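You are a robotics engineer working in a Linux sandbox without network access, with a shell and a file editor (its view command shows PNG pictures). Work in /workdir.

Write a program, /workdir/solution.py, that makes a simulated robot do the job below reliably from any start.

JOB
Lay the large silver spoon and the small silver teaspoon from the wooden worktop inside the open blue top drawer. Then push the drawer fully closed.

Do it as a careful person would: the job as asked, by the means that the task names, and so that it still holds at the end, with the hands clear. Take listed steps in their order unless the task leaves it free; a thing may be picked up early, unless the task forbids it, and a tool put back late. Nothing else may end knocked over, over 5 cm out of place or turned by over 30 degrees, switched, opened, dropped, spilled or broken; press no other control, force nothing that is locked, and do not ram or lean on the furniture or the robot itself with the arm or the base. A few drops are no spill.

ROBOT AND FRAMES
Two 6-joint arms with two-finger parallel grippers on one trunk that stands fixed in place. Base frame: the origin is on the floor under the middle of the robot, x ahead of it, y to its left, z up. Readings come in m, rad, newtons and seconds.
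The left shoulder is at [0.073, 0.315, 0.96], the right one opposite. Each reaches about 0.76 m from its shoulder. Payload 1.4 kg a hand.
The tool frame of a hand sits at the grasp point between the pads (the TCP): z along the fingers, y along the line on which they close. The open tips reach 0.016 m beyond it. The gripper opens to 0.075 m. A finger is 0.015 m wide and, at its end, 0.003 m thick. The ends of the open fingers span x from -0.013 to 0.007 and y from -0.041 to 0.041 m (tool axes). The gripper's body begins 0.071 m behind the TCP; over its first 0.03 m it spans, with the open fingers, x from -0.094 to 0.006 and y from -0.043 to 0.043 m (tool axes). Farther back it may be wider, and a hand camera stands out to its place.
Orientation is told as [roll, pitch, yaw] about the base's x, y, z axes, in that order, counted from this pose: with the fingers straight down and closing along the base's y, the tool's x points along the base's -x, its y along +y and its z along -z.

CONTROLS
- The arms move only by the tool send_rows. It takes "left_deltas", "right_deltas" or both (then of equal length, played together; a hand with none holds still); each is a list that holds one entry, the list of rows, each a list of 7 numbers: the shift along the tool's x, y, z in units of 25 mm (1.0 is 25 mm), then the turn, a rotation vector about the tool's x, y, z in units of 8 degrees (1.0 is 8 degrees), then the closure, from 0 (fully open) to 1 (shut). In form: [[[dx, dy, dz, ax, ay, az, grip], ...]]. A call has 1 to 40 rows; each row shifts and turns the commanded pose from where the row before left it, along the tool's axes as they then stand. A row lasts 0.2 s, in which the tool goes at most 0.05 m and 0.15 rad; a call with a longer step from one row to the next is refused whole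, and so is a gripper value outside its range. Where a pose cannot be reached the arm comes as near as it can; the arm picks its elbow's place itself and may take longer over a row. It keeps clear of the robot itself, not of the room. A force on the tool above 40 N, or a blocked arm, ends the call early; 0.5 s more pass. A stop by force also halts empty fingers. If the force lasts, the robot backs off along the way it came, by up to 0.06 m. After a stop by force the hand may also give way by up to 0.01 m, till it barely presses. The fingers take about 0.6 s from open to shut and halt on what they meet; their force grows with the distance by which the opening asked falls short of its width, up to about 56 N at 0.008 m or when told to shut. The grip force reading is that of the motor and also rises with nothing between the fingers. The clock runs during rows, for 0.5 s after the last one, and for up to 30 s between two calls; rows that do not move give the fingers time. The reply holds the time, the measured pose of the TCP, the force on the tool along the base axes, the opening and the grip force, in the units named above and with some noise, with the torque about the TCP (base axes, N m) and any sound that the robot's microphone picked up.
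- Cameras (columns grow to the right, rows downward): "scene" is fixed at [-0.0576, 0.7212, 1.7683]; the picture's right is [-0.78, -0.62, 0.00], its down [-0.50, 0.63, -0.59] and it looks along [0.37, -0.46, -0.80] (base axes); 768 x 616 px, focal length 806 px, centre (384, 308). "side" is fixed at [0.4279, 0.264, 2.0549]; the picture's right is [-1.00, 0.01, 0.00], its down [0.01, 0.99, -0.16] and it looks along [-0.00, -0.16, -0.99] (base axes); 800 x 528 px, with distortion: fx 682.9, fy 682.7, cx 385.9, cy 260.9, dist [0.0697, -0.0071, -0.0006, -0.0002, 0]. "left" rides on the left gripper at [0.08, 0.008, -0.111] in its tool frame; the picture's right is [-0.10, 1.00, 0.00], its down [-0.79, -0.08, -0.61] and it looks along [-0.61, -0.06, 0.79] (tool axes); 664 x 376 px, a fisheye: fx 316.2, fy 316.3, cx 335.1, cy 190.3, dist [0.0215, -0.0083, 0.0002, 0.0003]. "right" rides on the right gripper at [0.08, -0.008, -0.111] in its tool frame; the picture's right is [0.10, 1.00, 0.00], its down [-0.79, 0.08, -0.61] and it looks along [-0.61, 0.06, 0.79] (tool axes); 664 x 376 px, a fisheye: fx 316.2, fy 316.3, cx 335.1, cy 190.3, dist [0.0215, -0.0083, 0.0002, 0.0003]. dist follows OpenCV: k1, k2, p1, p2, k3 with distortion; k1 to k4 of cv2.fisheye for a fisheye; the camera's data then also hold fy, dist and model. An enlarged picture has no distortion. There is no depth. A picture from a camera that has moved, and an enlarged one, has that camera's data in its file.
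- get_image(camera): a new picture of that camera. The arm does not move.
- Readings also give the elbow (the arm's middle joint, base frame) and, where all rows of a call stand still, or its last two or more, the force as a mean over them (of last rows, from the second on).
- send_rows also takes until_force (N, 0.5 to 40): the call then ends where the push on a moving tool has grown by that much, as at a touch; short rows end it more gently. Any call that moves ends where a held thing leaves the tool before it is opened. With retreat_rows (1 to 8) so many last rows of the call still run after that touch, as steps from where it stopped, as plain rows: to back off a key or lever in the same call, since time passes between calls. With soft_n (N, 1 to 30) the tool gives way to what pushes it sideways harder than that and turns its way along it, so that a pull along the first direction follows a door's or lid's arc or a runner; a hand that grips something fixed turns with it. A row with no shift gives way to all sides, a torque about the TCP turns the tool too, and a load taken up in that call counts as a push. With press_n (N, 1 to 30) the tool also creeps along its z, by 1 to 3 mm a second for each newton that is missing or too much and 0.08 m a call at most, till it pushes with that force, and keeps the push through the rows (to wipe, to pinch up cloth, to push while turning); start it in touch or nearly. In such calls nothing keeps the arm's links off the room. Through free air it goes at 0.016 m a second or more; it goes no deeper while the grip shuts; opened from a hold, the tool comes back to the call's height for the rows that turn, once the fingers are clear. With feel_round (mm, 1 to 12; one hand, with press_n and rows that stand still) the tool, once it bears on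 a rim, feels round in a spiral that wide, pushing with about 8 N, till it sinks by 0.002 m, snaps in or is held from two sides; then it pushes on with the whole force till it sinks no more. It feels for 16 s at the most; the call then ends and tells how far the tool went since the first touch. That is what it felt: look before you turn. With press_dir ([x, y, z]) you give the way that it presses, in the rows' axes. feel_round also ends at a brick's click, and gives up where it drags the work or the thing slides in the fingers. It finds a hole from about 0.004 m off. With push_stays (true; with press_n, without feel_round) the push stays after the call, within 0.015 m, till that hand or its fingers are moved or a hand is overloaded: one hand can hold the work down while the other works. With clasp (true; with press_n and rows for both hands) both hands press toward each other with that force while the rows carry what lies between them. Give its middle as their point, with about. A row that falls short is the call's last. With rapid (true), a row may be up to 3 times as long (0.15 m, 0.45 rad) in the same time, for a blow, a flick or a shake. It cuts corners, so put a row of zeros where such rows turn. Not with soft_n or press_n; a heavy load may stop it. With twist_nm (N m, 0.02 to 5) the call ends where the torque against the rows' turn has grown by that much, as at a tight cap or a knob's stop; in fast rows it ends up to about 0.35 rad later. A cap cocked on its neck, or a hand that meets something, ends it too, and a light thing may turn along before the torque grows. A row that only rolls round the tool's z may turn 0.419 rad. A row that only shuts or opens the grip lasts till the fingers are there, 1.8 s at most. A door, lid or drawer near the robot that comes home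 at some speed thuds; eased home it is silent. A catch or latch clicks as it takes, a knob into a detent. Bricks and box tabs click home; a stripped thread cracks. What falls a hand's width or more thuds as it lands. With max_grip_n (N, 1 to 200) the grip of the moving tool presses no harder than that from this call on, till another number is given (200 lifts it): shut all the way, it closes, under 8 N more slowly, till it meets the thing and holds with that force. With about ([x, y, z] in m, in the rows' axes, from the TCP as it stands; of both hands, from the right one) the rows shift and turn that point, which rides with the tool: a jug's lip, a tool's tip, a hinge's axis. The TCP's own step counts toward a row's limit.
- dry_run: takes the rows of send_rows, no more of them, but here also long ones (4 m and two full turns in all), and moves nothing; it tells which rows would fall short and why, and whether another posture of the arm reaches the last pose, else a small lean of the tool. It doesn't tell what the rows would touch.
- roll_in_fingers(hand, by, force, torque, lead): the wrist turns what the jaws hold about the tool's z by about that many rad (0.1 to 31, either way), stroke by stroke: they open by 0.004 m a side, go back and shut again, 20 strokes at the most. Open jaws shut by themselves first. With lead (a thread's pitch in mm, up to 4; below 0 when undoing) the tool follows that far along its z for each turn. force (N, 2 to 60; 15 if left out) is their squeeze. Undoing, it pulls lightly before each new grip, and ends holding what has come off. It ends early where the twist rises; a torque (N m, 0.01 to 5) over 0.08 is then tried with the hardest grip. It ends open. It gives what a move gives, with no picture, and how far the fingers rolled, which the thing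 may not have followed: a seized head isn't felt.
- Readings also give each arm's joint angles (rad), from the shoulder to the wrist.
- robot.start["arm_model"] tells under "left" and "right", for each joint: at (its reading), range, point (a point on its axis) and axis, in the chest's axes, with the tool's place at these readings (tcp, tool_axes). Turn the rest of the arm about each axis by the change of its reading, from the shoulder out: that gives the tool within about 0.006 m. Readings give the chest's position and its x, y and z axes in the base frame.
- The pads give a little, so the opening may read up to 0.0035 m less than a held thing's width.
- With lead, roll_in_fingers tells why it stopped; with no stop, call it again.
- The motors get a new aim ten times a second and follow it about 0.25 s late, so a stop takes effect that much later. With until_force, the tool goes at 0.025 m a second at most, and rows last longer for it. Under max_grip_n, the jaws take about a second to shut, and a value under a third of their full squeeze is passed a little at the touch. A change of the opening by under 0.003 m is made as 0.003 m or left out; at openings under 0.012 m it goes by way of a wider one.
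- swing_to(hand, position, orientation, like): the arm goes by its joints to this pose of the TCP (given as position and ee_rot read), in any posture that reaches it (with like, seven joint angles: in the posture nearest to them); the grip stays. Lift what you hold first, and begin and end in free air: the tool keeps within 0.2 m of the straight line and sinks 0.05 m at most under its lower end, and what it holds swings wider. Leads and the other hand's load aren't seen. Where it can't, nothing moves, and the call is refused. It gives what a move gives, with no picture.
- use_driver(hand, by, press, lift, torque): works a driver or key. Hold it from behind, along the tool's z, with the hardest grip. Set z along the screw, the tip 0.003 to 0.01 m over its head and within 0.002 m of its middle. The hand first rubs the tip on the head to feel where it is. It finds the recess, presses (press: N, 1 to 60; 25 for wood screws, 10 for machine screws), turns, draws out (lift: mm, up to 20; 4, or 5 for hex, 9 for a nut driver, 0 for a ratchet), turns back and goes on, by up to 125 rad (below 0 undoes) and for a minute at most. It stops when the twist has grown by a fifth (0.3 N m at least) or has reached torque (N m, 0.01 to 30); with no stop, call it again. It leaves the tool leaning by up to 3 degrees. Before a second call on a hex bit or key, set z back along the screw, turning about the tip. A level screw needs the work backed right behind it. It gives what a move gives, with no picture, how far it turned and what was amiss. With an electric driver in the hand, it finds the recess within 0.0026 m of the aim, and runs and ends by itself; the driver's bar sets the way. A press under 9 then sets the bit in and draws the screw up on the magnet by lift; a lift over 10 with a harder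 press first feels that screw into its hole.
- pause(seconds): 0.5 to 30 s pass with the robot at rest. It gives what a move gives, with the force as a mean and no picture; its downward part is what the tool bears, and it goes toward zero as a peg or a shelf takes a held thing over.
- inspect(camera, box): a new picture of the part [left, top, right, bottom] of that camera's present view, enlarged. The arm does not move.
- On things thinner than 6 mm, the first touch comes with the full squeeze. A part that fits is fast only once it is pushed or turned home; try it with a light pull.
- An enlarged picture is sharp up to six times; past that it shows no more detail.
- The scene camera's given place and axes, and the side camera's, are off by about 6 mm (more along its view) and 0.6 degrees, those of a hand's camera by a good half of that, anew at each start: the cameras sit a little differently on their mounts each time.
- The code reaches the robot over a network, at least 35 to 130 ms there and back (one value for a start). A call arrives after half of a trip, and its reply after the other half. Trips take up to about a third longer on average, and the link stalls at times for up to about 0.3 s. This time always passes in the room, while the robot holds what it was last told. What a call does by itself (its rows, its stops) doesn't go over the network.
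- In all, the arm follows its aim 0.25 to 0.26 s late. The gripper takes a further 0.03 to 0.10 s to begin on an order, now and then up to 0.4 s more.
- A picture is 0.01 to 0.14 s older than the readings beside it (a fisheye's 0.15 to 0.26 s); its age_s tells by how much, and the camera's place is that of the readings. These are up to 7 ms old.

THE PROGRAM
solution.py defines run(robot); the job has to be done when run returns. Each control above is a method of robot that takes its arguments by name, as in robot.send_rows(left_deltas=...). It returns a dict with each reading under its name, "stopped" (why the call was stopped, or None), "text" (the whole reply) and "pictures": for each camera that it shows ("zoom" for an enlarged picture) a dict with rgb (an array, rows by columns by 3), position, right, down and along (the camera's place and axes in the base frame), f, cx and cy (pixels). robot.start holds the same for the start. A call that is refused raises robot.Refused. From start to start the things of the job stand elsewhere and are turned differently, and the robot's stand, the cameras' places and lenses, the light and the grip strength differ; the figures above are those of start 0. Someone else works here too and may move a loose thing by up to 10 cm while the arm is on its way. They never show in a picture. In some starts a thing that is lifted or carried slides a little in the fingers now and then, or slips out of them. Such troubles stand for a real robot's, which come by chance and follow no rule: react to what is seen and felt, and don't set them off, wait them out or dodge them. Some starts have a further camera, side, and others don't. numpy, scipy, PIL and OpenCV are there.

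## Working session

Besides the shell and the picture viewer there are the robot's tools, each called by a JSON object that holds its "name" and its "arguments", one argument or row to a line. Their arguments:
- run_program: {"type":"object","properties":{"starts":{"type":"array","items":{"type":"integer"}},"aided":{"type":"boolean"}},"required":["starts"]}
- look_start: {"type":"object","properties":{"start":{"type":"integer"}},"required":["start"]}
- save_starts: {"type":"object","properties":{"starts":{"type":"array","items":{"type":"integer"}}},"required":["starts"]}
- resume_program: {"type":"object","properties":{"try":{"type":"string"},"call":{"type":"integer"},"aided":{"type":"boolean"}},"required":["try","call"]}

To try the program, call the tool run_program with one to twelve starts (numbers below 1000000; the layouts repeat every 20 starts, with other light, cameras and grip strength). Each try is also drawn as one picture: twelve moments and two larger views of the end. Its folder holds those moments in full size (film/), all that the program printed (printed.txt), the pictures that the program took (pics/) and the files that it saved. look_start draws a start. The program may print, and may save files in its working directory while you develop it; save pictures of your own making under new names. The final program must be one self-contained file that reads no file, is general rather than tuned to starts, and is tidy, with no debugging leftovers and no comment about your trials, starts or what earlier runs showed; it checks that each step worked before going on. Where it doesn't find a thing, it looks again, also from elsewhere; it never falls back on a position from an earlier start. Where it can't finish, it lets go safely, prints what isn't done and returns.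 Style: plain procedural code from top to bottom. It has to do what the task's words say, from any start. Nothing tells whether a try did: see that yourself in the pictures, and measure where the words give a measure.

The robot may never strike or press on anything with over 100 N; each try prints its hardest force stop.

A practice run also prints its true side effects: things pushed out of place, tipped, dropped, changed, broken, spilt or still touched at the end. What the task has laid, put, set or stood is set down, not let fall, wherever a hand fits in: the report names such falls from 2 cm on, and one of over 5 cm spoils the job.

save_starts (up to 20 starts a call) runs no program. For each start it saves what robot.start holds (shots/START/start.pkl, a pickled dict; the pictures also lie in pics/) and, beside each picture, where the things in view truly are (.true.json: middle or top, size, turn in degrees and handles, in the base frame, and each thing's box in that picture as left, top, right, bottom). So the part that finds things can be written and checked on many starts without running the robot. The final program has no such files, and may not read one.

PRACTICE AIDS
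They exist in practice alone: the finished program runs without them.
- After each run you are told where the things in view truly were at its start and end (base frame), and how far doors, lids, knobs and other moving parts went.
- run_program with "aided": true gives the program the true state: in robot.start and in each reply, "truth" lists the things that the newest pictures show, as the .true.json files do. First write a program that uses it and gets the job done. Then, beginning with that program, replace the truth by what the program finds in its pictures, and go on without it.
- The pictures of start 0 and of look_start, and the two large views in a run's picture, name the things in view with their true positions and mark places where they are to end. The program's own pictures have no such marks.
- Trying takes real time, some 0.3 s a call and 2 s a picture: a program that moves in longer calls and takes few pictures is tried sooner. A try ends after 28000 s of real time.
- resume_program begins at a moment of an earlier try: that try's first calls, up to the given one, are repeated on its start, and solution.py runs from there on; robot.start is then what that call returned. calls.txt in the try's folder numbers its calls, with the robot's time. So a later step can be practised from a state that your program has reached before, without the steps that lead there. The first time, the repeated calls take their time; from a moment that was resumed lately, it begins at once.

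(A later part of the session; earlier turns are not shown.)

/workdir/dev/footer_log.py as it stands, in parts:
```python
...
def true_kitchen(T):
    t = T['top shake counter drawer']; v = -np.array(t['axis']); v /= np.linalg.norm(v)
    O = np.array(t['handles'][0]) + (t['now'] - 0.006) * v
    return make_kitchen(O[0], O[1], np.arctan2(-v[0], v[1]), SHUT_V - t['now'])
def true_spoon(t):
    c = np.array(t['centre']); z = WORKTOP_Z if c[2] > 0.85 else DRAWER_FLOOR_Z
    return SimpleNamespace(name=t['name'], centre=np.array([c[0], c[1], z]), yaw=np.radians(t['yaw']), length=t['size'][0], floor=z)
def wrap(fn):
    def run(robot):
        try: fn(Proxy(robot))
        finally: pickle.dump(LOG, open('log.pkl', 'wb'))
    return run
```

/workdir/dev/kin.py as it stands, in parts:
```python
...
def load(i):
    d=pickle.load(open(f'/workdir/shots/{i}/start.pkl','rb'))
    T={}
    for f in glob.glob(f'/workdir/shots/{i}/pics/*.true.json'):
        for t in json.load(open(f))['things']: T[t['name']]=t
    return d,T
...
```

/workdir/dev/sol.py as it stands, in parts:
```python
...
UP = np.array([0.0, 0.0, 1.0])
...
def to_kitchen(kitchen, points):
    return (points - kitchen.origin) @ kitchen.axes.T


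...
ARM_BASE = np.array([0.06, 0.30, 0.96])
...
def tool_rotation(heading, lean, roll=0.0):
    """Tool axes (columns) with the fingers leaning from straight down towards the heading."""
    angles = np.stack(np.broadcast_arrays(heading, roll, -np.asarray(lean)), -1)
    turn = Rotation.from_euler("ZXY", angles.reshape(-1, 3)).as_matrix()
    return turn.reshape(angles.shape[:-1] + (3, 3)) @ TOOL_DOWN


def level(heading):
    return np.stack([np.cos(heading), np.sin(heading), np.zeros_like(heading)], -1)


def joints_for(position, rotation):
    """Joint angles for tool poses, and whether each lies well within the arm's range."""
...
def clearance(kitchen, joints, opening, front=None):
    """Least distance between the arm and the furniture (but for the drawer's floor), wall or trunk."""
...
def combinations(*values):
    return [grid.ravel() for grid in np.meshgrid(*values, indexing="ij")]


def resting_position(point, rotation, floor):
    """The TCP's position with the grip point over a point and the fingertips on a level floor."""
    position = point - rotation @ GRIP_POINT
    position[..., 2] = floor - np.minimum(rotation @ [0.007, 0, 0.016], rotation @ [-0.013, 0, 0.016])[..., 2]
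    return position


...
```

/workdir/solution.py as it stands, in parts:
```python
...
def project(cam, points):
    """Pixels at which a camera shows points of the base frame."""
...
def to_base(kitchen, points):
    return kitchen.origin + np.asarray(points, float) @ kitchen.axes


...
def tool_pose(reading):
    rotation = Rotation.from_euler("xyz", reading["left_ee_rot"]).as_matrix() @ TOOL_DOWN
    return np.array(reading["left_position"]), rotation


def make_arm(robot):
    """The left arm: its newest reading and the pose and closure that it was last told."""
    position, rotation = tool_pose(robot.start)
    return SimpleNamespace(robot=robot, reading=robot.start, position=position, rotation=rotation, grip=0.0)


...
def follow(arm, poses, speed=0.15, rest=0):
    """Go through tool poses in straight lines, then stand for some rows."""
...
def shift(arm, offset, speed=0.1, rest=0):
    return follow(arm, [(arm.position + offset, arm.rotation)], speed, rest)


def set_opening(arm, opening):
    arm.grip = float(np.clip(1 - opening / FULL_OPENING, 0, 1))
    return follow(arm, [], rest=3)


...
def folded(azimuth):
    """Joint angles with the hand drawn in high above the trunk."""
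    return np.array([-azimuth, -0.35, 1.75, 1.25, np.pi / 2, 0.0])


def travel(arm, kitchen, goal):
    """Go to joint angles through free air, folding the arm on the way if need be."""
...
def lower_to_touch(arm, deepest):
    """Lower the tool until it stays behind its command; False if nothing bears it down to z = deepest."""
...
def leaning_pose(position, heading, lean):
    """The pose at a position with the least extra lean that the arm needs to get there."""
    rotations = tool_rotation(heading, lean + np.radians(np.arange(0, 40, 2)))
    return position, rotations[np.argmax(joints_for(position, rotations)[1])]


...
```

View /workdir/dev/a.png

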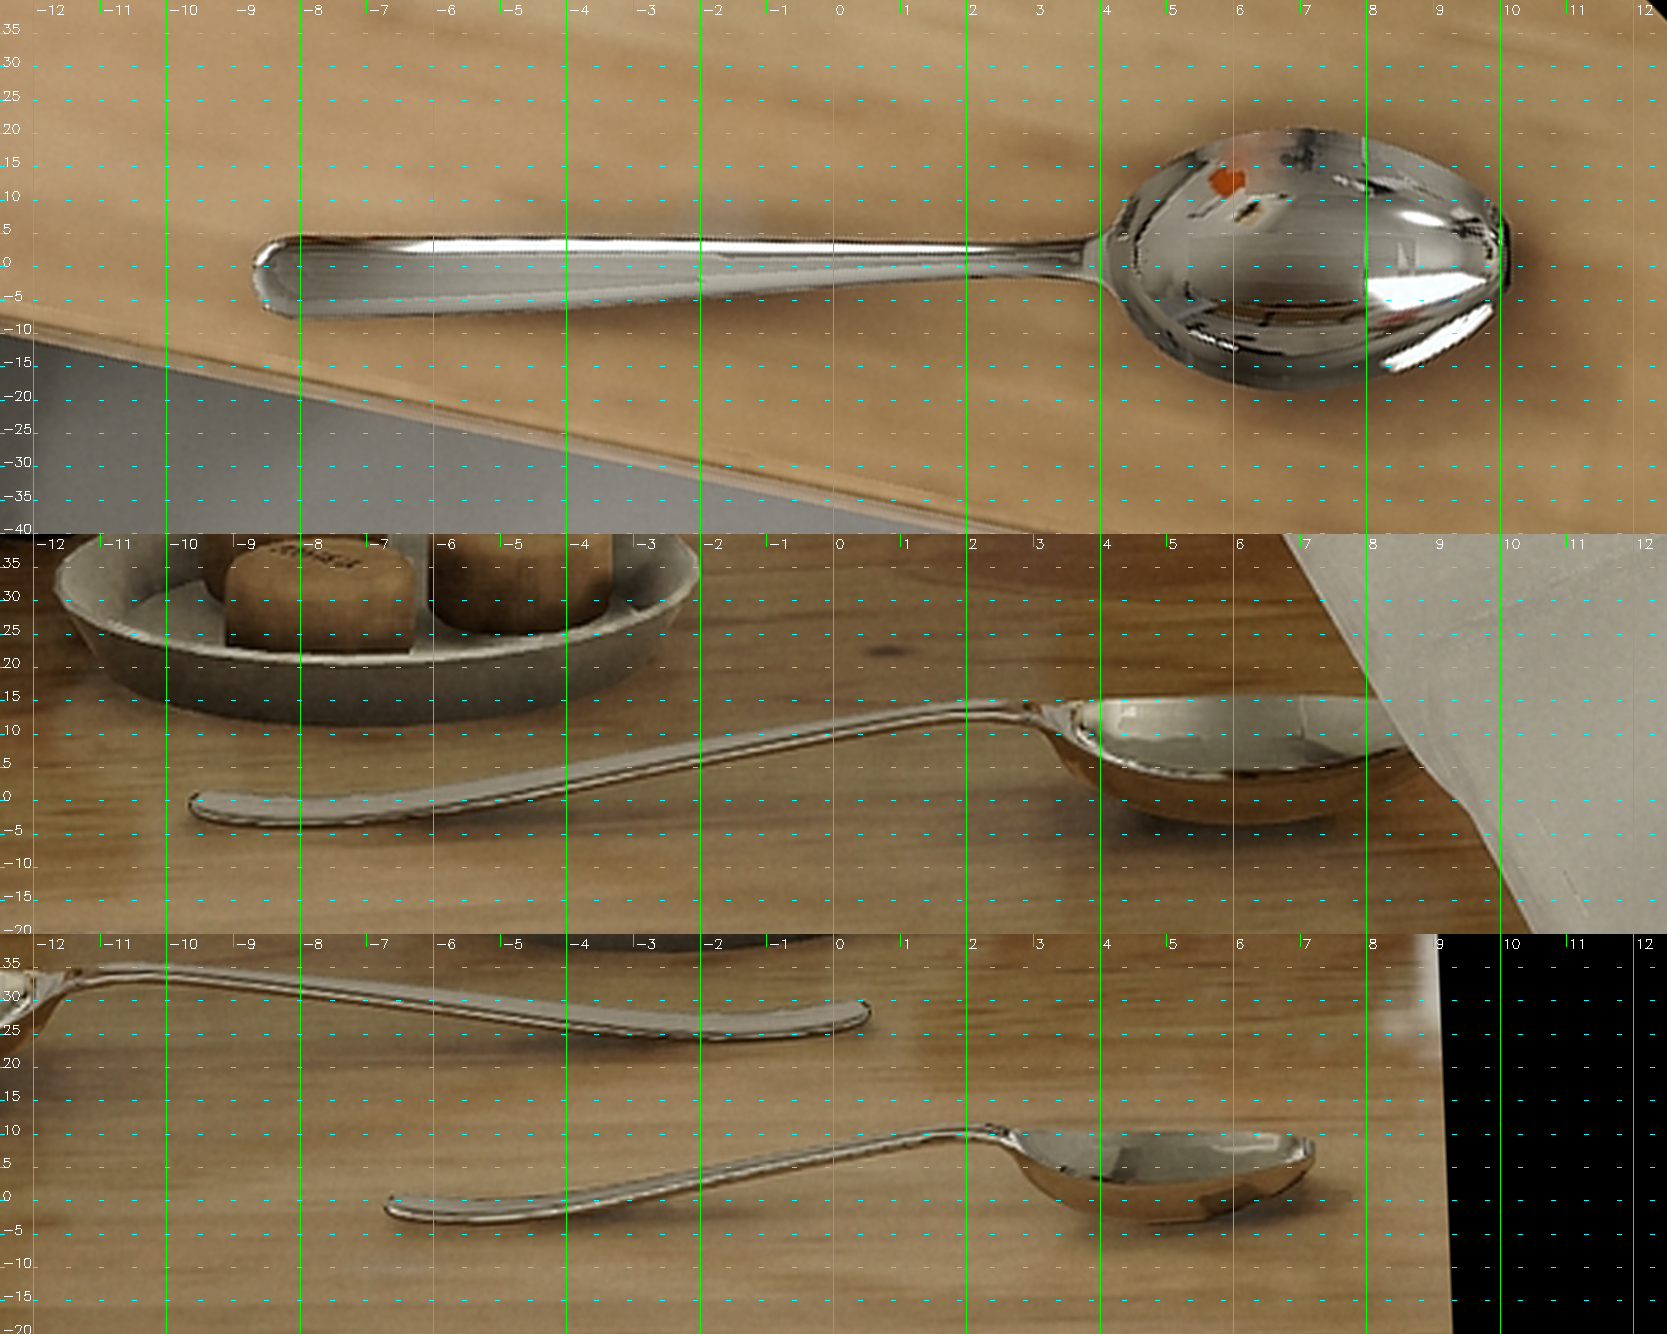

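```bash
cd /workdir/dev; cat parts/*.py > sol.py; cat t_plan.py | head -30; cat > t_reach.py <<'E'
from sol import *
from kin import load
exec(open('footer_log.py').read().split('def true_kitchen')[1].join(['def true_kitchen','']).split('def wrap')[0])
np.set_printoptions(precision=3,suppress=True)
def opts(kitchen,spoon,al,skews,leans,rolls=(0,)):
    along, flip, skew, lean, roll = combinations(al, [0, np.pi], np.radians(skews), np.radians(leans), np.radians(rolls))
    heading = spoon.yaw + flip + skew
    R = tool_rotation(heading, lean, roll)
    p = resting_position(spoon.centre + np.outer(along * spoon.length, level(spoon.yaw)), R, spoon.floor)
    j, ok = joints_for(p, R); ok &= joints_for(p+0.03*UP, R)[1]
    ok &= clearance(kitchen, j, 0.02) > 0.003
    if not ok.any(): return None
    c=np.abs(np.degrees(lean))+0.7*np.abs(np.degrees(skew)); b=np.argmin(np.where(ok,c,1e9))
    return tuple(int(round(x)) for x in (along[b]*100,np.degrees(skew[b]),np.degrees(lean[b])))
for i in range(20):
    d,T=load(i); k=true_kitchen(T)
    for n in ('spoon','teaspoon'):
        s=true_spoon(T[n]); uv=to_kitchen(k,s.centre)[:2]
        print(i,n[:3],uv,round((np.degrees(s.yaw-k.yaw)+180)%360-180),'r %.2f'%np.linalg.norm((s.centre-ARM_BASE)[:2]),
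          '| h',opts(k,s,[-0.27],np.arange(-12,13,4),np.arange(0,56,2)),'| wide',opts(k,s,[-0.33,-0.27,-0.2],np.arange(-28,29,4),np.arange(0,56,2)),'| neg',opts(k,s,[-0.27],np.arange(-28,29,4),np.arange(-70,0,2)),'| bowl',opts(k,s,[0.33],np.arange(-28,29,4),np.arange(0,56,2)),'| end',opts(k,s,[-0.44],np.arange(-28,29,4),np.arange(0,56,2)))
E
python3 t_reach.py
```

```text
from kin import load; from cam import frame
from sol import *
import time
def true_kitchen(T):
    o,B=frame(T); O=o+0.314*B[1]
    return make_kitchen(O[0],O[1],np.arctan2(B[0,1],B[0,0]),SHUT_V-T['top shake counter drawer']['now'])
def true_spoon(t):
    c=np.array(t['centre']); z=WORKTOP_Z if c[2]>0.85 else DRAWER_FLOOR_Z
    return SimpleNamespace(name=t['name'],centre=np.array([c[0],c[1],z]),yaw=np.radians(t['yaw']),length=t['size'][0],floor=z)
if __name__=='__main__':
  q=np.array([0.2,0.5,1.2,0.5,1.9,-0.5]); p,R=arm_pose(q)[:2]; print(joints_for(p,R), arm_pose(folded(0.))[0])
  for i in range(20):
    d,T=load(i); k=true_kitchen(T); laid=[]; out=[]
    for n in ['spoon','teaspoon']:
        s=true_spoon(T[n]); t=time.time(); g=plan_grasp(k,s,[])
        if g is None: out.append(n[:3]+' NONE'); continue
        pl=plan_place(k,s,g,laid)
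        if pl: laid.append(pl.spoon)
        out.append('%s s%.2f sk%3.0f le%2.0f c%.1f -> %s'%(n[:3],g.along,np.degrees(g.skew),np.degrees(g.lean),g.cost,pl and '%s h%.0f room %.3f'%(np.round(to_kitchen(k,pl.spoon.centre)[:2],2),np.degrees(pl.heading-k.yaw),pl.room)))
    print(i,' | '.join(out),'%.1f'%(time.time()-t))
0 spo [-0.172  0.087] 166 r 0.52 | h (-27, 12, 36) | wide (-20, 4, 40) | neg (-27, 0, -28) | bowl (33, 8, 28) | end (-44, 8, 42)
0 tea [-0.139  0.013] -180 r 0.49 | h (-27, 0, 26) | wide (-20, 0, 24) | neg (-27, -20, -16) | bowl (33, 0, 10) | end (-44, 0, 30)
1 spo [-0.168  0.105] 175 r 0.54 | h (-27, 4, 44) | wide (-20, 4, 42) | neg (-27, -8, -40) | bowl (33, 4, 28) | end (-44, 4, 48)
1 tea [-0.114  0.022] 11 r 0.52 | h (-27, 0, 16) | wide (-33, 0, 14) | neg (-27, -28, -6) | bowl (33, 0, 32) | end (-44, 0, 12)
2 spo [-0.24   0.105] -152 r 0.49 | h (-27, 0, 26) | wide (-20, 0, 24) | neg None | bowl (33, 0, 4) | end (-44, 0, 32)
2 tea [-0.139  0.013] -180 r 0.52 | h (-27, 0, 30) | wide (-27, 0, 30) | neg None | bowl (33, 0, 14) | end (-44, 0, 36)
3 spo [-0.147  0.136] -169 r 0.58 | h (-27, 0, 46) | wide (-20, 0, 44) | neg None | bowl (33, 0, 24) | end (-44, 4, 52)
3 tea [-0.049  0.057] -2 r 0.62 | h (-27, 0, 40) | wide (-33, 0, 38) | neg None | bowl (33, 12, 52) | end (-44, 0, 36)
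4 spo [-0.2    0.107] -18 r 0.52 | h (-27, 12, 34) | wide (-33, 20, 28) | neg (-27, 16, -14) | bowl (33, 16, 36) | end (-44, 20, 28)
4 tea [-0.139  0.013] -180 r 0.49 | h (-27, 0, 26) | wide (-20, 0, 24) | neg (-27, -20, -16) | bowl (33, 0, 10) | end (-44, 0, 30)
5 spo [-0.207  0.073] 173 r 0.49 | h (-27, 0, 28) | wide (-20, 0, 26) | neg (-27, -20, -20) | bowl (33, 0, 8) | end (-44, 0, 34)
5 tea [-0.139  0.013] -180 r 0.52 | h (-27, 0, 30) | wide (-27, 0, 30) | neg None | bowl (33, 0, 14) | end (-44, 0, 36)
6 spo [-0.19   0.115] -165 r 0.49 | h (-27, 0, 28) | wide (-20, 0, 26) | neg None | bowl (33, 0, 6) | end (-44, 0, 34)
6 tea [-0.12   0.024] 14 r 0.50 | h (-27, 0, 10) | wide (-33, 0, 8) | neg None | bowl (33, 0, 26) | end (-44, 0, 6)
7 spo [-0.138  0.111] -178 r 0.56 | h (-27, 0, 50) | wide (-20, 0, 48) | neg None | bowl (33, 0, 32) | end (-44, 4, 52)
7 tea [-0.139  0.013] -180 r 0.49 | h (-27, 0, 26) | wide (-20, 0, 24) | neg (-27, -20, -16) | bowl (33, 0, 10) | end (-44, 0, 30)
8 spo [-0.149  0.035] 172 r 0.48 | h (-27, 0, 24) | wide (-20, 0, 22) | neg (-27, -24, -16) | bowl (33, 0, 4) | end (-44, 0, 30)
8 tea [-0.204  0.103] 4 r 0.48 | h (-27, 0, 8) | wide (-33, 0, 6) | neg (-27, -20, -2) | bowl (33, 0, 22) | end (-44, 0, 4)
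9 spo [-0.088  0.038] 12 r 0.64 | h (-27, 0, 38) | wide (-33, 0, 36) | neg None | bowl None | end (-44, 0, 32)
9 tea [-0.08   0.112] -177 r 0.69 | h None | wide None | neg None | bowl (33, 8, 52) | end None
10 spo [-0.093  0.131] -7 r 0.61 | h (-27, 8, 48) | wide (-33, 12, 44) | neg (-27, 0, -42) | bowl (33, 24, 52) | end (-44, 12, 42)
10 tea [-0.19   0.031] -23 r 0.47 | h (-27, 12, 0) | wide (-33, 12, 0) | neg (-27, 0, -6) | bowl (33, 0, 24) | end (-44, 8, 0)
11 spo [-0.204  0.137] 3 r 0.61 | h (-27, 0, 38) | wide (-33, 0, 36) | neg (-27, -24, -38) | bowl None | end (-44, 0, 32)
11 tea [-0.139  0.013] -180 r 0.61 | h (-27, 0, 50) | wide (-20, 0, 48) | neg None | bowl (33, 0, 34) | end (-44, 12, 54)
12 spo [-0.023  0.097] -171 r 0.70 | h None | wide None | neg None | bowl (33, 0, 50) | end None
12 tea [-0.139  0.013] -180 r 0.56 | h (-27, 0, 40) | wide (-20, 0, 38) | neg None | bowl (33, 0, 24) | end (-44, 0, 46)
13 spo [-0.105  0.097] -5 r 0.58 | h (-27, 0, 40) | wide (-33, 4, 36) | neg (-27, -4, -26) | bowl (33, 8, 50) | end (-44, 0, 36)
13 tea [-0.122  0.158] -177 r 0.61 | h None | wide (-20, 12, 52) | neg None | bowl (33, 4, 46) | end (-44, 24, 52)
14 spo [-0.176  0.108] -180 r 0.37 | h (-27, 0, 2) | wide (-20, 0, 0) | neg (-27, -16, -2) | bowl (33, 0, 0) | end (-44, 0, 6)
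14 tea [-0.051  0.037] -6 r 0.43 | h (-27, 0, 0) | wide (-33, 0, 0) | neg (-27, -8, -2) | bowl (33, 0, 12) | end (-44, 0, 0)
15 spo [-0.161  0.073] 0 r 0.60 | h (-27, 0, 36) | wide (-33, 0, 34) | neg (-27, -20, -30) | bowl (33, 12, 52) | end (-44, 0, 30)
15 tea [-0.139  0.013] -180 r 0.59 | h (-27, 0, 46) | wide (-20, 0, 44) | neg None | bowl (33, 0, 30) | end (-44, 0, 52)
16 spo [-0.119  0.105] 166 r 0.58 | h (-27, 4, 52) | wide (-20, 0, 52) | neg None | bowl (33, 0, 38) | end (-44, 16, 52)
16 tea [-0.282  0.047] 105 r 0.42 | h (-27, 0, 0) | wide (-33, 0, 0) | neg (-27, 0, -2) | bowl (33, 4, 0) | end (-44, 0, 0)
17 spo [-0.03   0.104] 9 r 0.73 | h None | wide None | neg None | bowl None | end (-44, 0, 52)
17 tea [-0.167  0.059] -81 r 0.59 | h (-27, -12, 54) | wide (-20, -16, 50) | neg None | bowl (33, -16, 46) | end (-44, -20, 50)
18 spo [-0.194  0.093] 18 r 0.52 | h (-27, 0, 14) | wide (-33, 0, 12) | neg (-27, -24, -4) | bowl (33, 0, 36) | end (-44, 0, 8)
18 tea [-0.139  0.013] -180 r 0.49 | h (-27, 0, 26) | wide (-20, 0, 24) | neg (-27, -20, -16) | bowl (33, 0, 10) | end (-44, 0, 30)
19 spo [-0.057  0.028] -172 r 0.60 | h (-27, 0, 50) | wide (-20, 0, 48) | neg None | bowl (33, 0, 28) | end None
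19 tea [-0.17  0.12] -177 r 0.55 | h (-27, 0, 40) | wide (-20, 0, 38) | neg None | bowl (33, 0, 24) | end (-44, 0, 44)
```

```bash
cd /workdir/dev; cat > footer_data.py <<'E'
GRIP_POINT = np.array([0.002, 0.0, 0.013])
def plan2(kitchen, spoon):
    G = np.array([(-0.27, 0), (-0.32, 0.5), (-0.22, 0.5), (-0.38, 4), (-0.43, 8), (0.33, 5), (0.39, 8)])
    k, flip, skew, lean = combinations(np.arange(len(G)), [0, np.pi], np.radians(np.arange(-28, 29, 4)), np.radians(np.arange(14, 55, 2)))
    along = G[k, 0]; heading = spoon.yaw + flip + skew; rotation = tool_rotation(heading, lean)
    position = resting_position(spoon.centre + np.outer(along * spoon.length, level(spoon.yaw)), rotation, spoon.floor)
    joints, possible = joints_for(position, rotation)
    for back, up in L2: possible &= joints_for(position - back * level(heading) + up * UP, rotation)[1]
    d = np.degrees(lean)
    cost = G[k, 1] + (np.degrees(skew) / 8) ** 2 + ((d - 24) / 13) ** 2 + (np.maximum(d - 42, 0) / 2.5) ** 2
    possible &= clearance(kitchen, joints, 0.02) > 0.002
    if not possible.any(): return None
    b = np.argmin(np.where(possible, cost, np.inf))
    return SimpleNamespace(along=along[b], flip=flip[b], skew=skew[b], lean=lean[b], cost=cost[b])
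L2 = ((0.10, 0.10), (0.05, 0.055), (0.0, 0.03))
def zoom(robot, c, point, radius):
    cam = robot.start['pictures'][c]; h, w = cam['rgb'].shape[:2]
    x, y = project(cam, point); r = radius * cam['f'] / np.linalg.norm(point - cam['position'])
    box = [int(max(0, x - r)), int(max(0, y - r)), int(min(w, x + r)), int(min(h, y + r))]
    try: return robot.inspect(camera=c, box=box)['pictures']['zoom']
    except robot.Refused as e: print('refused', e)
def aided(robot):
    arm = make_arm(robot); T = robot.truth; kitchen = true_kitchen(T); D = []
    def keep(tag, cam=None, **kw):
        if cam is None: cam = robot.get_image(camera='left')['pictures']['left']
        cam = dict(cam); cam['jpg'] = cv2.imencode('.png', cam.pop('rgb'))[1]
        D.append(dict(tag=tag, cam=cam, truth={k: dict(v) for k, v in T.items()}, pose=tool_pose(arm.reading), cmd=(arm.position, arm.rotation), opening=arm.reading['left_opening'], joints=arm.reading['left_joint angles'], kitchen=vars(kitchen), **kw))
    shift(arm, UP * max(0.0, 1.0 - arm.position[2]))
    mid = to_base(kitchen, [0, -0.14, 0]) - ARM_BASE
    travel(arm, kitchen, folded(np.arctan2(mid[1], mid[0]))); keep('S1')
    for c in ('scene', 'side'):
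        if c in robot.start['pictures']:
            keep(c, robot.get_image(camera=c)['pictures'][c])
            z = zoom(robot, c, to_base(kitchen, [-0.12, 0.1, 0.91]), 0.3)
            if z: keep(c + 'zoom', z)
    for tag, q, least in (('S2', [-0.2, -0.13, 1.10], 15), ('S3', [-0.25, 0.0, 1.06], 15), ('S4', [-0.08, 0.0, 1.06], 15)):
        p = to_base(kitchen, q); r = p - ARM_BASE
        travel(arm, kitchen, joints_for(*leaning_pose(p, np.arctan2(r[1], r[0]), np.radians(least)))[0]); keep(tag)
    for name in ('spoon', 'teaspoon'):
        for attempt in range(2):
            spoon = true_spoon(T[name]); grasp = plan2(kitchen, spoon); print(name, grasp)
            if grasp is None: break
            heading = spoon.yaw + grasp.flip + grasp.skew; R = tool_rotation(heading, grasp.lean)
            p = resting_position(spoon.centre + grasp.along * spoon.length * level(spoon.yaw), R, spoon.floor)
            for k, (back, up) in enumerate(L2):
                q = p - back * level(heading) + up * UP
                if k == 0: set_opening(arm, 0.075); travel(arm, kitchen, joints_for(q, R)[0])
                else:
                    if k == 2: set_opening(arm, 0.03 if grasp.along < 0 else 0.058)
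                    follow(arm, [(q, R)], 0.1, rest=1)
                keep('L%d' % k, name=name, grasp=vars(grasp))
            if np.linalg.norm(true_spoon(T[name]).centre - spoon.centre) > 0.01:
                print('MOVED', name, spoon.centre, T[name]); shift(arm, 0.04 * UP - 0.05 * level(heading)); continue
            ok = lower_to_touch(arm, p[2] - 0.03); print('TOUCH', ok, tool_pose(arm.reading)[0] - p)
            keep('T', name=name, grasp=vars(grasp))
            shift(arm, 0.06 * UP - 0.02 * level(heading)); shift(arm, 0.04 * UP - 0.05 * level(heading)); break
    pickle.dump(D, open('data.pkl', 'wb'))
run = wrap(aided)
E
cat parts/*.py footer_log.py footer_data.py > ../solution.py
```

```text
(no output)
```

{"name": "run_program", "arguments": {
  "starts": [100,101,102,103,104,105,106,107,108,109],
  "aided": true
}}

```text
start 100: the program ran to its end; ended at 61 s after 53 calls; force stops 0; side effects: none; picture: runs/009_start100/film.png
truly, at the start (base frame, m): spoon middle [0.582, 0.353, 0.919], turned 121.0 degrees; top shake counter drawer inside top [0.64, 0.168, 0.76], turned -45.0 degrees; teaspoon middle [0.553, 0.277, 0.917], turned 135.0 degrees; top shake counter drawer middle [0.593, 0.121, 0.778], slid to 0.32 (shut 0.0, open 0.475); gym towel middle [0.543, -0.324, 1.132], its own corners [[0.639, -0.222, 1.019], [0.444, -0.405, 1.032], [0.455, -0.423, 1.026], [0.645, -0.238, 1.037]], 12% lying open; shaker cup middle [0.622, 0.622, 0.985], turned 135.0 degrees
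truly, at the end (base frame, m): spoon middle [0.582, 0.353, 0.919], turned 121.0 degrees; top shake counter drawer inside top [0.64, 0.168, 0.76], turned -45.0 degrees; teaspoon middle [0.523, 0.332, 0.917], turned 135.0 degrees; top shake counter drawer middle [0.593, 0.121, 0.778], slid to 0.32 (shut 0.0, open 0.475); whey tablet middle [0.73, 0.423, 0.922], turned 135.0 degrees; whey tablet middle [0.74, 0.384, 0.922], turned -175.0 degrees; whey tablet dish middle [0.746, 0.407, 0.917], turned 135.0 degrees; whey tablet middle [0.768, 0.413, 0.922], turned -125.0 degrees; shaker cup middle [0.622, 0.622, 0.985], turned 135.0 degrees; shaker cup middle [0.707, 0.566, 0.985], turned 135.0 degrees; shaker lid middle [0.622, 0.622, 1.077], turned 135.0 degrees; shaker lid middle [0.707, 0.566, 1.077], turned 135.0 degrees; gym towel middle [0.543, -0.324, 1.132], its own corners [[0.639, -0.222, 1.019], [0.444, -0.405, 1.032], [0.455, -0.423, 1.026], [0.645, -0.238, 1.037]], 12% lying open; soda bottle middle [0.813, 0.148, 1.01], turned 135.0 degrees; shake mixer power switch middle [0.878, 0.409, 0.978], slid to 0.0 (shut 0.0, open 0.016)
truly, parts that move: top shake counter drawer slides from 0 (shut) to 475 (open) mm: 320 at the start, 320 to 320 on the way, 320 at the end; shake mixer power switch slides from 0 (shut) to 16 (open) mm: 0 at the start, 0 to 0 on the way, 0 at the end
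a': 'left'}
  #27 shift<aided t32 p[0.5919, 0.33, 0.9702] F[-5.5, -1.2, -3.2] o0.0300 g0 
  #28 shift<aided t33 p[0.5617, 0.3688, 1.0053] F[-7.1, -3.6, -4.5] o0.0300 g0 
teaspoon namespace(along=np.float64(-0.27), flip=np.float64(3.141592653589793), skew=np.float64(0.0), lean=np.float64(0.4537856055185257), cost=np.float64(0.02366863905325444))
  #29 set_opening<aided t35 p[0.5612, 0.3679, 1.0097] F[-1.8, -0.9, -1.7] o0.0749 g0 
  #30 travel<aided t37 p[0.5101, 0.3253, 1.0229] F[5.1, 1.5, 2.1] o0.0749 g0 
  #31 get_image {'camera': 'left'}
  #32 aided t38 p[0.5408, 0.2892, 0.9889] F[-2.7, 0.0, 0.1] o0.0749 g0 
  #33 get_image {'camera': 'left'}
  #34 set_opening<aided t40 p[0.5414, 0.2895, 0.9883] F[-2.4, -0.9, 1.2] o0.0300 g0 
  #35 aided t41 p[0.5758, 0.2544, 0.9598] F[-6.5, 1.0, -2.2] o0.0300 g0 
  #36 get_image {'camera': 'left'}
MOVED teaspoon [0.553 0.277 0.91 ] {'name': 'teaspoon', 'centre': [0.523, 0.332, 0.917], 'size': [0.14, 0.029, 0.014], 'yaw': 135.0, 'tilt': 18, 'foot_top_z': [0.906, 0.929], 'handles': [[0.536, 0.318, 0.917]]}
  #37 shift<aided t43 p[0.5435, 0.2886, 0.9899] F[-1.1, -0.6, -2.1] o0.0300 g0 
teaspoon namespace(along=np.float64(-0.27), flip=np.float64(3.141592653589793), skew=np.float64(0.0), lean=np.float64(0.4188790204786391), cost=np.float64(7.468505611559876e-32))
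  #38 set_opening<aided t45 p[0.5417, 0.2881, 0.9895] F[5.5, 0.6, 2.9] o0.0746 g0 
  #39 travel<aided t47 p[0.4807, 0.3783, 1.0228] F[6.0, 1.3, 1.7] o0.0746 g0 
  #40 get_image {'camera': 'left'}
  #41 aided t48 p[0.5111, 0.3433, 0.9874] F[-4.7, 0.1, -0.9] o0.0746 g0 
  #42 get_image {'camera': 'left'}
  #43 set_opening<aided t50 p[0.5113, 0.3433, 0.987] F[-2.0, -0.8, -0.2] o0.0297 g0 
  #44 aided t51 p[0.5431, 0.3099, 0.961] F[-6.5, 0.5, -1.5] o0.0297 g0 
  #45 get_image {'camera': 'left'}
  #46 shift<lower_to_touch<aided t53 p[0.5471, 0.31, 0.9519] F[-3.4, 1.2, -0.1] o0.0297 g0 
  #47 shift<lower_to_touch<aided t54 p[0.5472, 0.3089, 0.9402] F[-1.9, 0.3, 0.5] o0.0297 g0 
  #48 shift<lower_to_touch<aided t55 p[0.5471, 0.3092, 0.9304] F[2.6, 0.8, 1.0] o0.0297 g0 
  #49 shift<lower_to_touch<aided t56 p[0.5474, 0.3091, 0.9257] F[5.8, 1.7, 5.9] o0.0297 g0 
  #50 shift<lower_to_touch<aided t58 p[0.5473, 0.3093, 0.9253] F[7.8, 0.8, 9.8] o0.0297 g0 
TOUCH True [ 0.      0.0016 -0.0022]
  #51 get_image {'camera': 'left'}
  #52 shift<aided t59 p[0.5331, 0.321, 0.9584] F[3.3, -0.2, -1.9] o0.0297 g0 
  #53 shift<aided t61 p[0.4987, 0.3572, 1.0029] F[9.0, 1.1, 3.9] o0.0297 g0

start 101: the program ran to its end; ended at 46 s after 43 calls; force stops 0; side effects: none; picture: runs/009_start101/film.png
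truly, at the start (base frame, m): spoon middle [0.598, 0.363, 0.919], turned 130.0 degrees; top shake counter drawer inside top [0.64, 0.168, 0.76], turned -45.0 degrees; teaspoon middle [0.577, 0.266, 0.917], turned -34.0 degrees; top shake counter drawer middle [0.593, 0.121, 0.778], slid to 0.32 (shut 0.0, open 0.475); gym towel middle [0.543, -0.324, 1.132], its own corners [[0.639, -0.222, 1.019], [0.444, -0.405, 1.032], [0.455, -0.423, 1.026], [0.645, -0.238, 1.037]], 12% lying open; shaker cup middle [0.622, 0.622, 0.985], turned 135.0 degrees; shaker lid middle [0.622, 0.622, 1.077], turned 135.0 degrees
truly, at the end (base frame, m): spoon middle [0.598, 0.363, 0.919], turned 130.0 degrees; top shake counter drawer inside top [0.64, 0.168, 0.76], turned -45.0 degrees; teaspoon middle [0.577, 0.266, 0.917], turned -34.0 degrees; top shake counter drawer middle [0.593, 0.121, 0.778], slid to 0.32 (shut 0.0, open 0.475); whey tablet middle [0.74, 0.384, 0.922], turned -175.0 degrees; whey tablet middle [0.73, 0.423, 0.922], turned 135.0 degrees; whey tablet dish middle [0.746, 0.407, 0.917], turned 135.0 degrees; whey tablet middle [0.768, 0.413, 0.922], turned -125.0 degrees; shaker cup middle [0.622, 0.622, 0.985], turned 135.0 degrees; shaker cup middle [0.707, 0.566, 0.985], turned 135.0 degrees; shaker lid middle [0.622, 0.622, 1.077], turned 135.0 degrees; shaker lid middle [0.707, 0.566, 1.077], turned 135.0 degrees; gym towel middle [0.543, -0.324, 1.132], its own corners [[0.639, -0.222, 1.019], [0.444, -0.405, 1.032], [0.455, -0.423, 1.026], [0.645, -0.238, 1.037]], 12% lying open; soda bottle middle [0.813, 0.148, 1.01], turned 135.0 degrees; shake mixer power switch middle [0.878, 0.409, 0.978], slid to 0.0 (shut 0.0, open 0.016)
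truly, parts that move: top shake counter drawer slides from 0 (shut) to 475 (open) mm: 320 at the start, 320 to 320 on the way, 320 at the end; shake mixer power switch slides from 0 (shut) to 16 (open) mm: 0 at the start, 0 to 0 on the way, 0 at the end; second shake counter drawer slides from 0 (shut) to 475 (open) mm: 0 at the start, 0 to 0 on the way, 0 at the end
loat64(3.141592653589793), skew=np.float64(0.13962634015954636), lean=np.float64(0.7330382858376184), cost=np.float64(2.9171597633136095))
  #14 set_opening<aided t14 p[0.5832, 0.2267, 1.0609] F[-1.5, 0.3, 0.3] o0.0750 g0 
  #15 travel<aided t18 p[0.5523, 0.3953, 1.029] F[-2.3, -1.3, -1.1] o0.0750 g0 
  #16 get_image {'camera': 'left'}
  #17 aided t20 p[0.5873, 0.3632, 0.9875] F[-5.9, -0.5, -0.5] o0.0750 g0 
  #18 get_image {'camera': 'left'}
  #19 set_opening<aided t21 p[0.5871, 0.3631, 0.9851] F[-7.1, -2.2, -2.8] o0.0305 g0 
  #20 aided t23 p[0.6257, 0.3312, 0.9595] F[-14.0, -2.7, -3.7] o0.0305 g0 
  #21 get_image {'camera': 'left'}
  #22 shift<lower_to_touch<aided t24 p[0.6247, 0.3305, 0.9452] F[4.2, 1.4, 2.1] o0.0305 g0 
  #23 shift<lower_to_touch<aided t25 p[0.6251, 0.3301, 0.9302] F[9.4, 3.6, 3.3] o0.0305 g0 
  #24 shift<lower_to_touch<aided t26 p[0.625, 0.3296, 0.9293] F[8.2, 3.5, 5.6] o0.0302 g0 
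  #25 shift<lower_to_touch<aided t27 p[0.6249, 0.3298, 0.9284] F[6.7, 3.0, 8.4] o0.0302 g0 
TOUCH True [-0.0005  0.0011  0.0018]
  #26 get_image {'camera': 'left'}
  #27 shift<aided t29 p[0.6116, 0.3412, 0.9741] F[-4.8, -0.6, -3.3] o0.0305 g0 
  #28 shift<aided t30 p[0.5758, 0.375, 1.0042] F[-1.5, -0.8, -3.9] o0.0305 g0 
teaspoon namespace(along=np.float64(-0.27), flip=np.float64(0.0), skew=np.float64(0.0), lean=np.float64(0.4188790204786391), cost=np.float64(7.468505611559876e-32))
  #29 set_opening<aided t32 p[0.5753, 0.3747, 1.0062] F[-0.8, -0.4, -2.9] o0.0748 g0 
  #30 travel<aided t34 p[0.4634, 0.3459, 1.0255] F[4.3, 1.5, 2.4] o0.0748 g0 
  #31 get_image {'camera': 'left'}
  #32 aided t36 p[0.4993, 0.3177, 0.986] F[-2.5, 0.3, 0.9] o0.0748 g0 
  #33 get_image {'camera': 'left'}
  #34 set_opening<aided t38 p[0.5011, 0.3182, 0.9847] F[1.0, 0.6, 1.8] o0.0308 g0 
  #35 aided t39 p[0.5393, 0.2895, 0.959] F[-7.0, 0.2, -2.2] o0.0308 g0 
  #36 get_image {'camera': 'left'}
  #37 shift<lower_to_touch<aided t40 p[0.5428, 0.2896, 0.9535] F[1.4, 1.7, 1.4] o0.0308 g0 
  #38 shift<lower_to_touch<aided t41 p[0.5429, 0.2892, 0.9421] F[2.3, 0.1, 1.9] o0.0308 g0 
  #39 shift<lower_to_touch<aided t42 p[0.5425, 0.2899, 0.9308] F[-4.4, -0.3, 0.9] o0.0308 g0 
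  #40 shift<lower_to_touch<aided t44 p[0.5427, 0.2893, 0.9283] F[0.5, 1.0, 7.2] o0.0305 g0 
TOUCH True [-0.0001  0.0002  0.0008]
  #41 get_image {'camera': 'left'}
  #42 shift<aided t45 p[0.5242, 0.2988, 0.9685] F[-6.4, -0.9, -4.3] o0.0308 g0 
  #43 shift<aided t46 p[0.4866, 0.3283, 1.0123] F[2.5, 0.3, 0.1] o0.0308 g0

start 102: the program ran to its end; ended at 56 s after 52 calls; force stops 0; side effects: none; picture: runs/009_start102/film.png
truly, at the start (base frame, m): spoon middle [0.546, 0.273, 0.919], turned 163.0 degrees; top shake counter drawer inside top [0.64, 0.027, 0.76], turned -45.0 degrees; teaspoon middle [0.553, 0.136, 0.917], turned 135.0 degrees; top shake counter drawer middle [0.593, -0.02, 0.778], slid to 0.32 (shut 0.0, open 0.475); gym towel middle [0.543, -0.465, 1.132], its own corners [[0.639, -0.363, 1.019], [0.444, -0.546, 1.032], [0.455, -0.564, 1.026], [0.645, -0.38, 1.037]], 12% lying open; shaker cup middle [0.622, 0.481, 0.985], turned 135.0 degrees; shaker lid middle [0.622, 0.481, 1.077], turned 135.0 degrees
truly, at the end (base frame, m): spoon middle [0.58, 0.369, 0.919], turned 167.0 degrees; top shake counter drawer inside top [0.64, 0.027, 0.76], turned -45.0 degrees; teaspoon middle [0.553, 0.136, 0.917], turned 135.0 degrees; top shake counter drawer middle [0.593, -0.02, 0.778], slid to 0.32 (shut 0.0, open 0.475); whey tablet middle [0.74, 0.243, 0.922], turned -175.0 degrees; whey tablet middle [0.73, 0.281, 0.922], turned 135.0 degrees; whey tablet dish middle [0.746, 0.265, 0.917], turned 135.0 degrees; whey tablet middle [0.768, 0.271, 0.922], turned -125.0 degrees; shaker cup middle [0.707, 0.424, 0.985], turned 135.0 degrees; shaker lid middle [0.707, 0.424, 1.077], turned 135.0 degrees; soda bottle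 middle [0.813, 0.007, 1.01], turned 135.0 degrees; shaker cup middle [0.622, 0.481, 0.985], turned 135.0 degrees; gym towel middle [0.543, -0.465, 1.132], its own corners [[0.639, -0.363, 1.019], [0.444, -0.546, 1.032], [0.455, -0.564, 1.026], [0.645, -0.38, 1.037]], 12% lying open; shaker lid middle [0.622, 0.481, 1.077], turned 135.0 degrees; shake mixer power switch middle [0.878, 0.267, 0.978], slid to 0.0 (shut 0.0, open 0.016); soda bottle middle [0.891, -0.071, 1.01], turned 135.0 degrees
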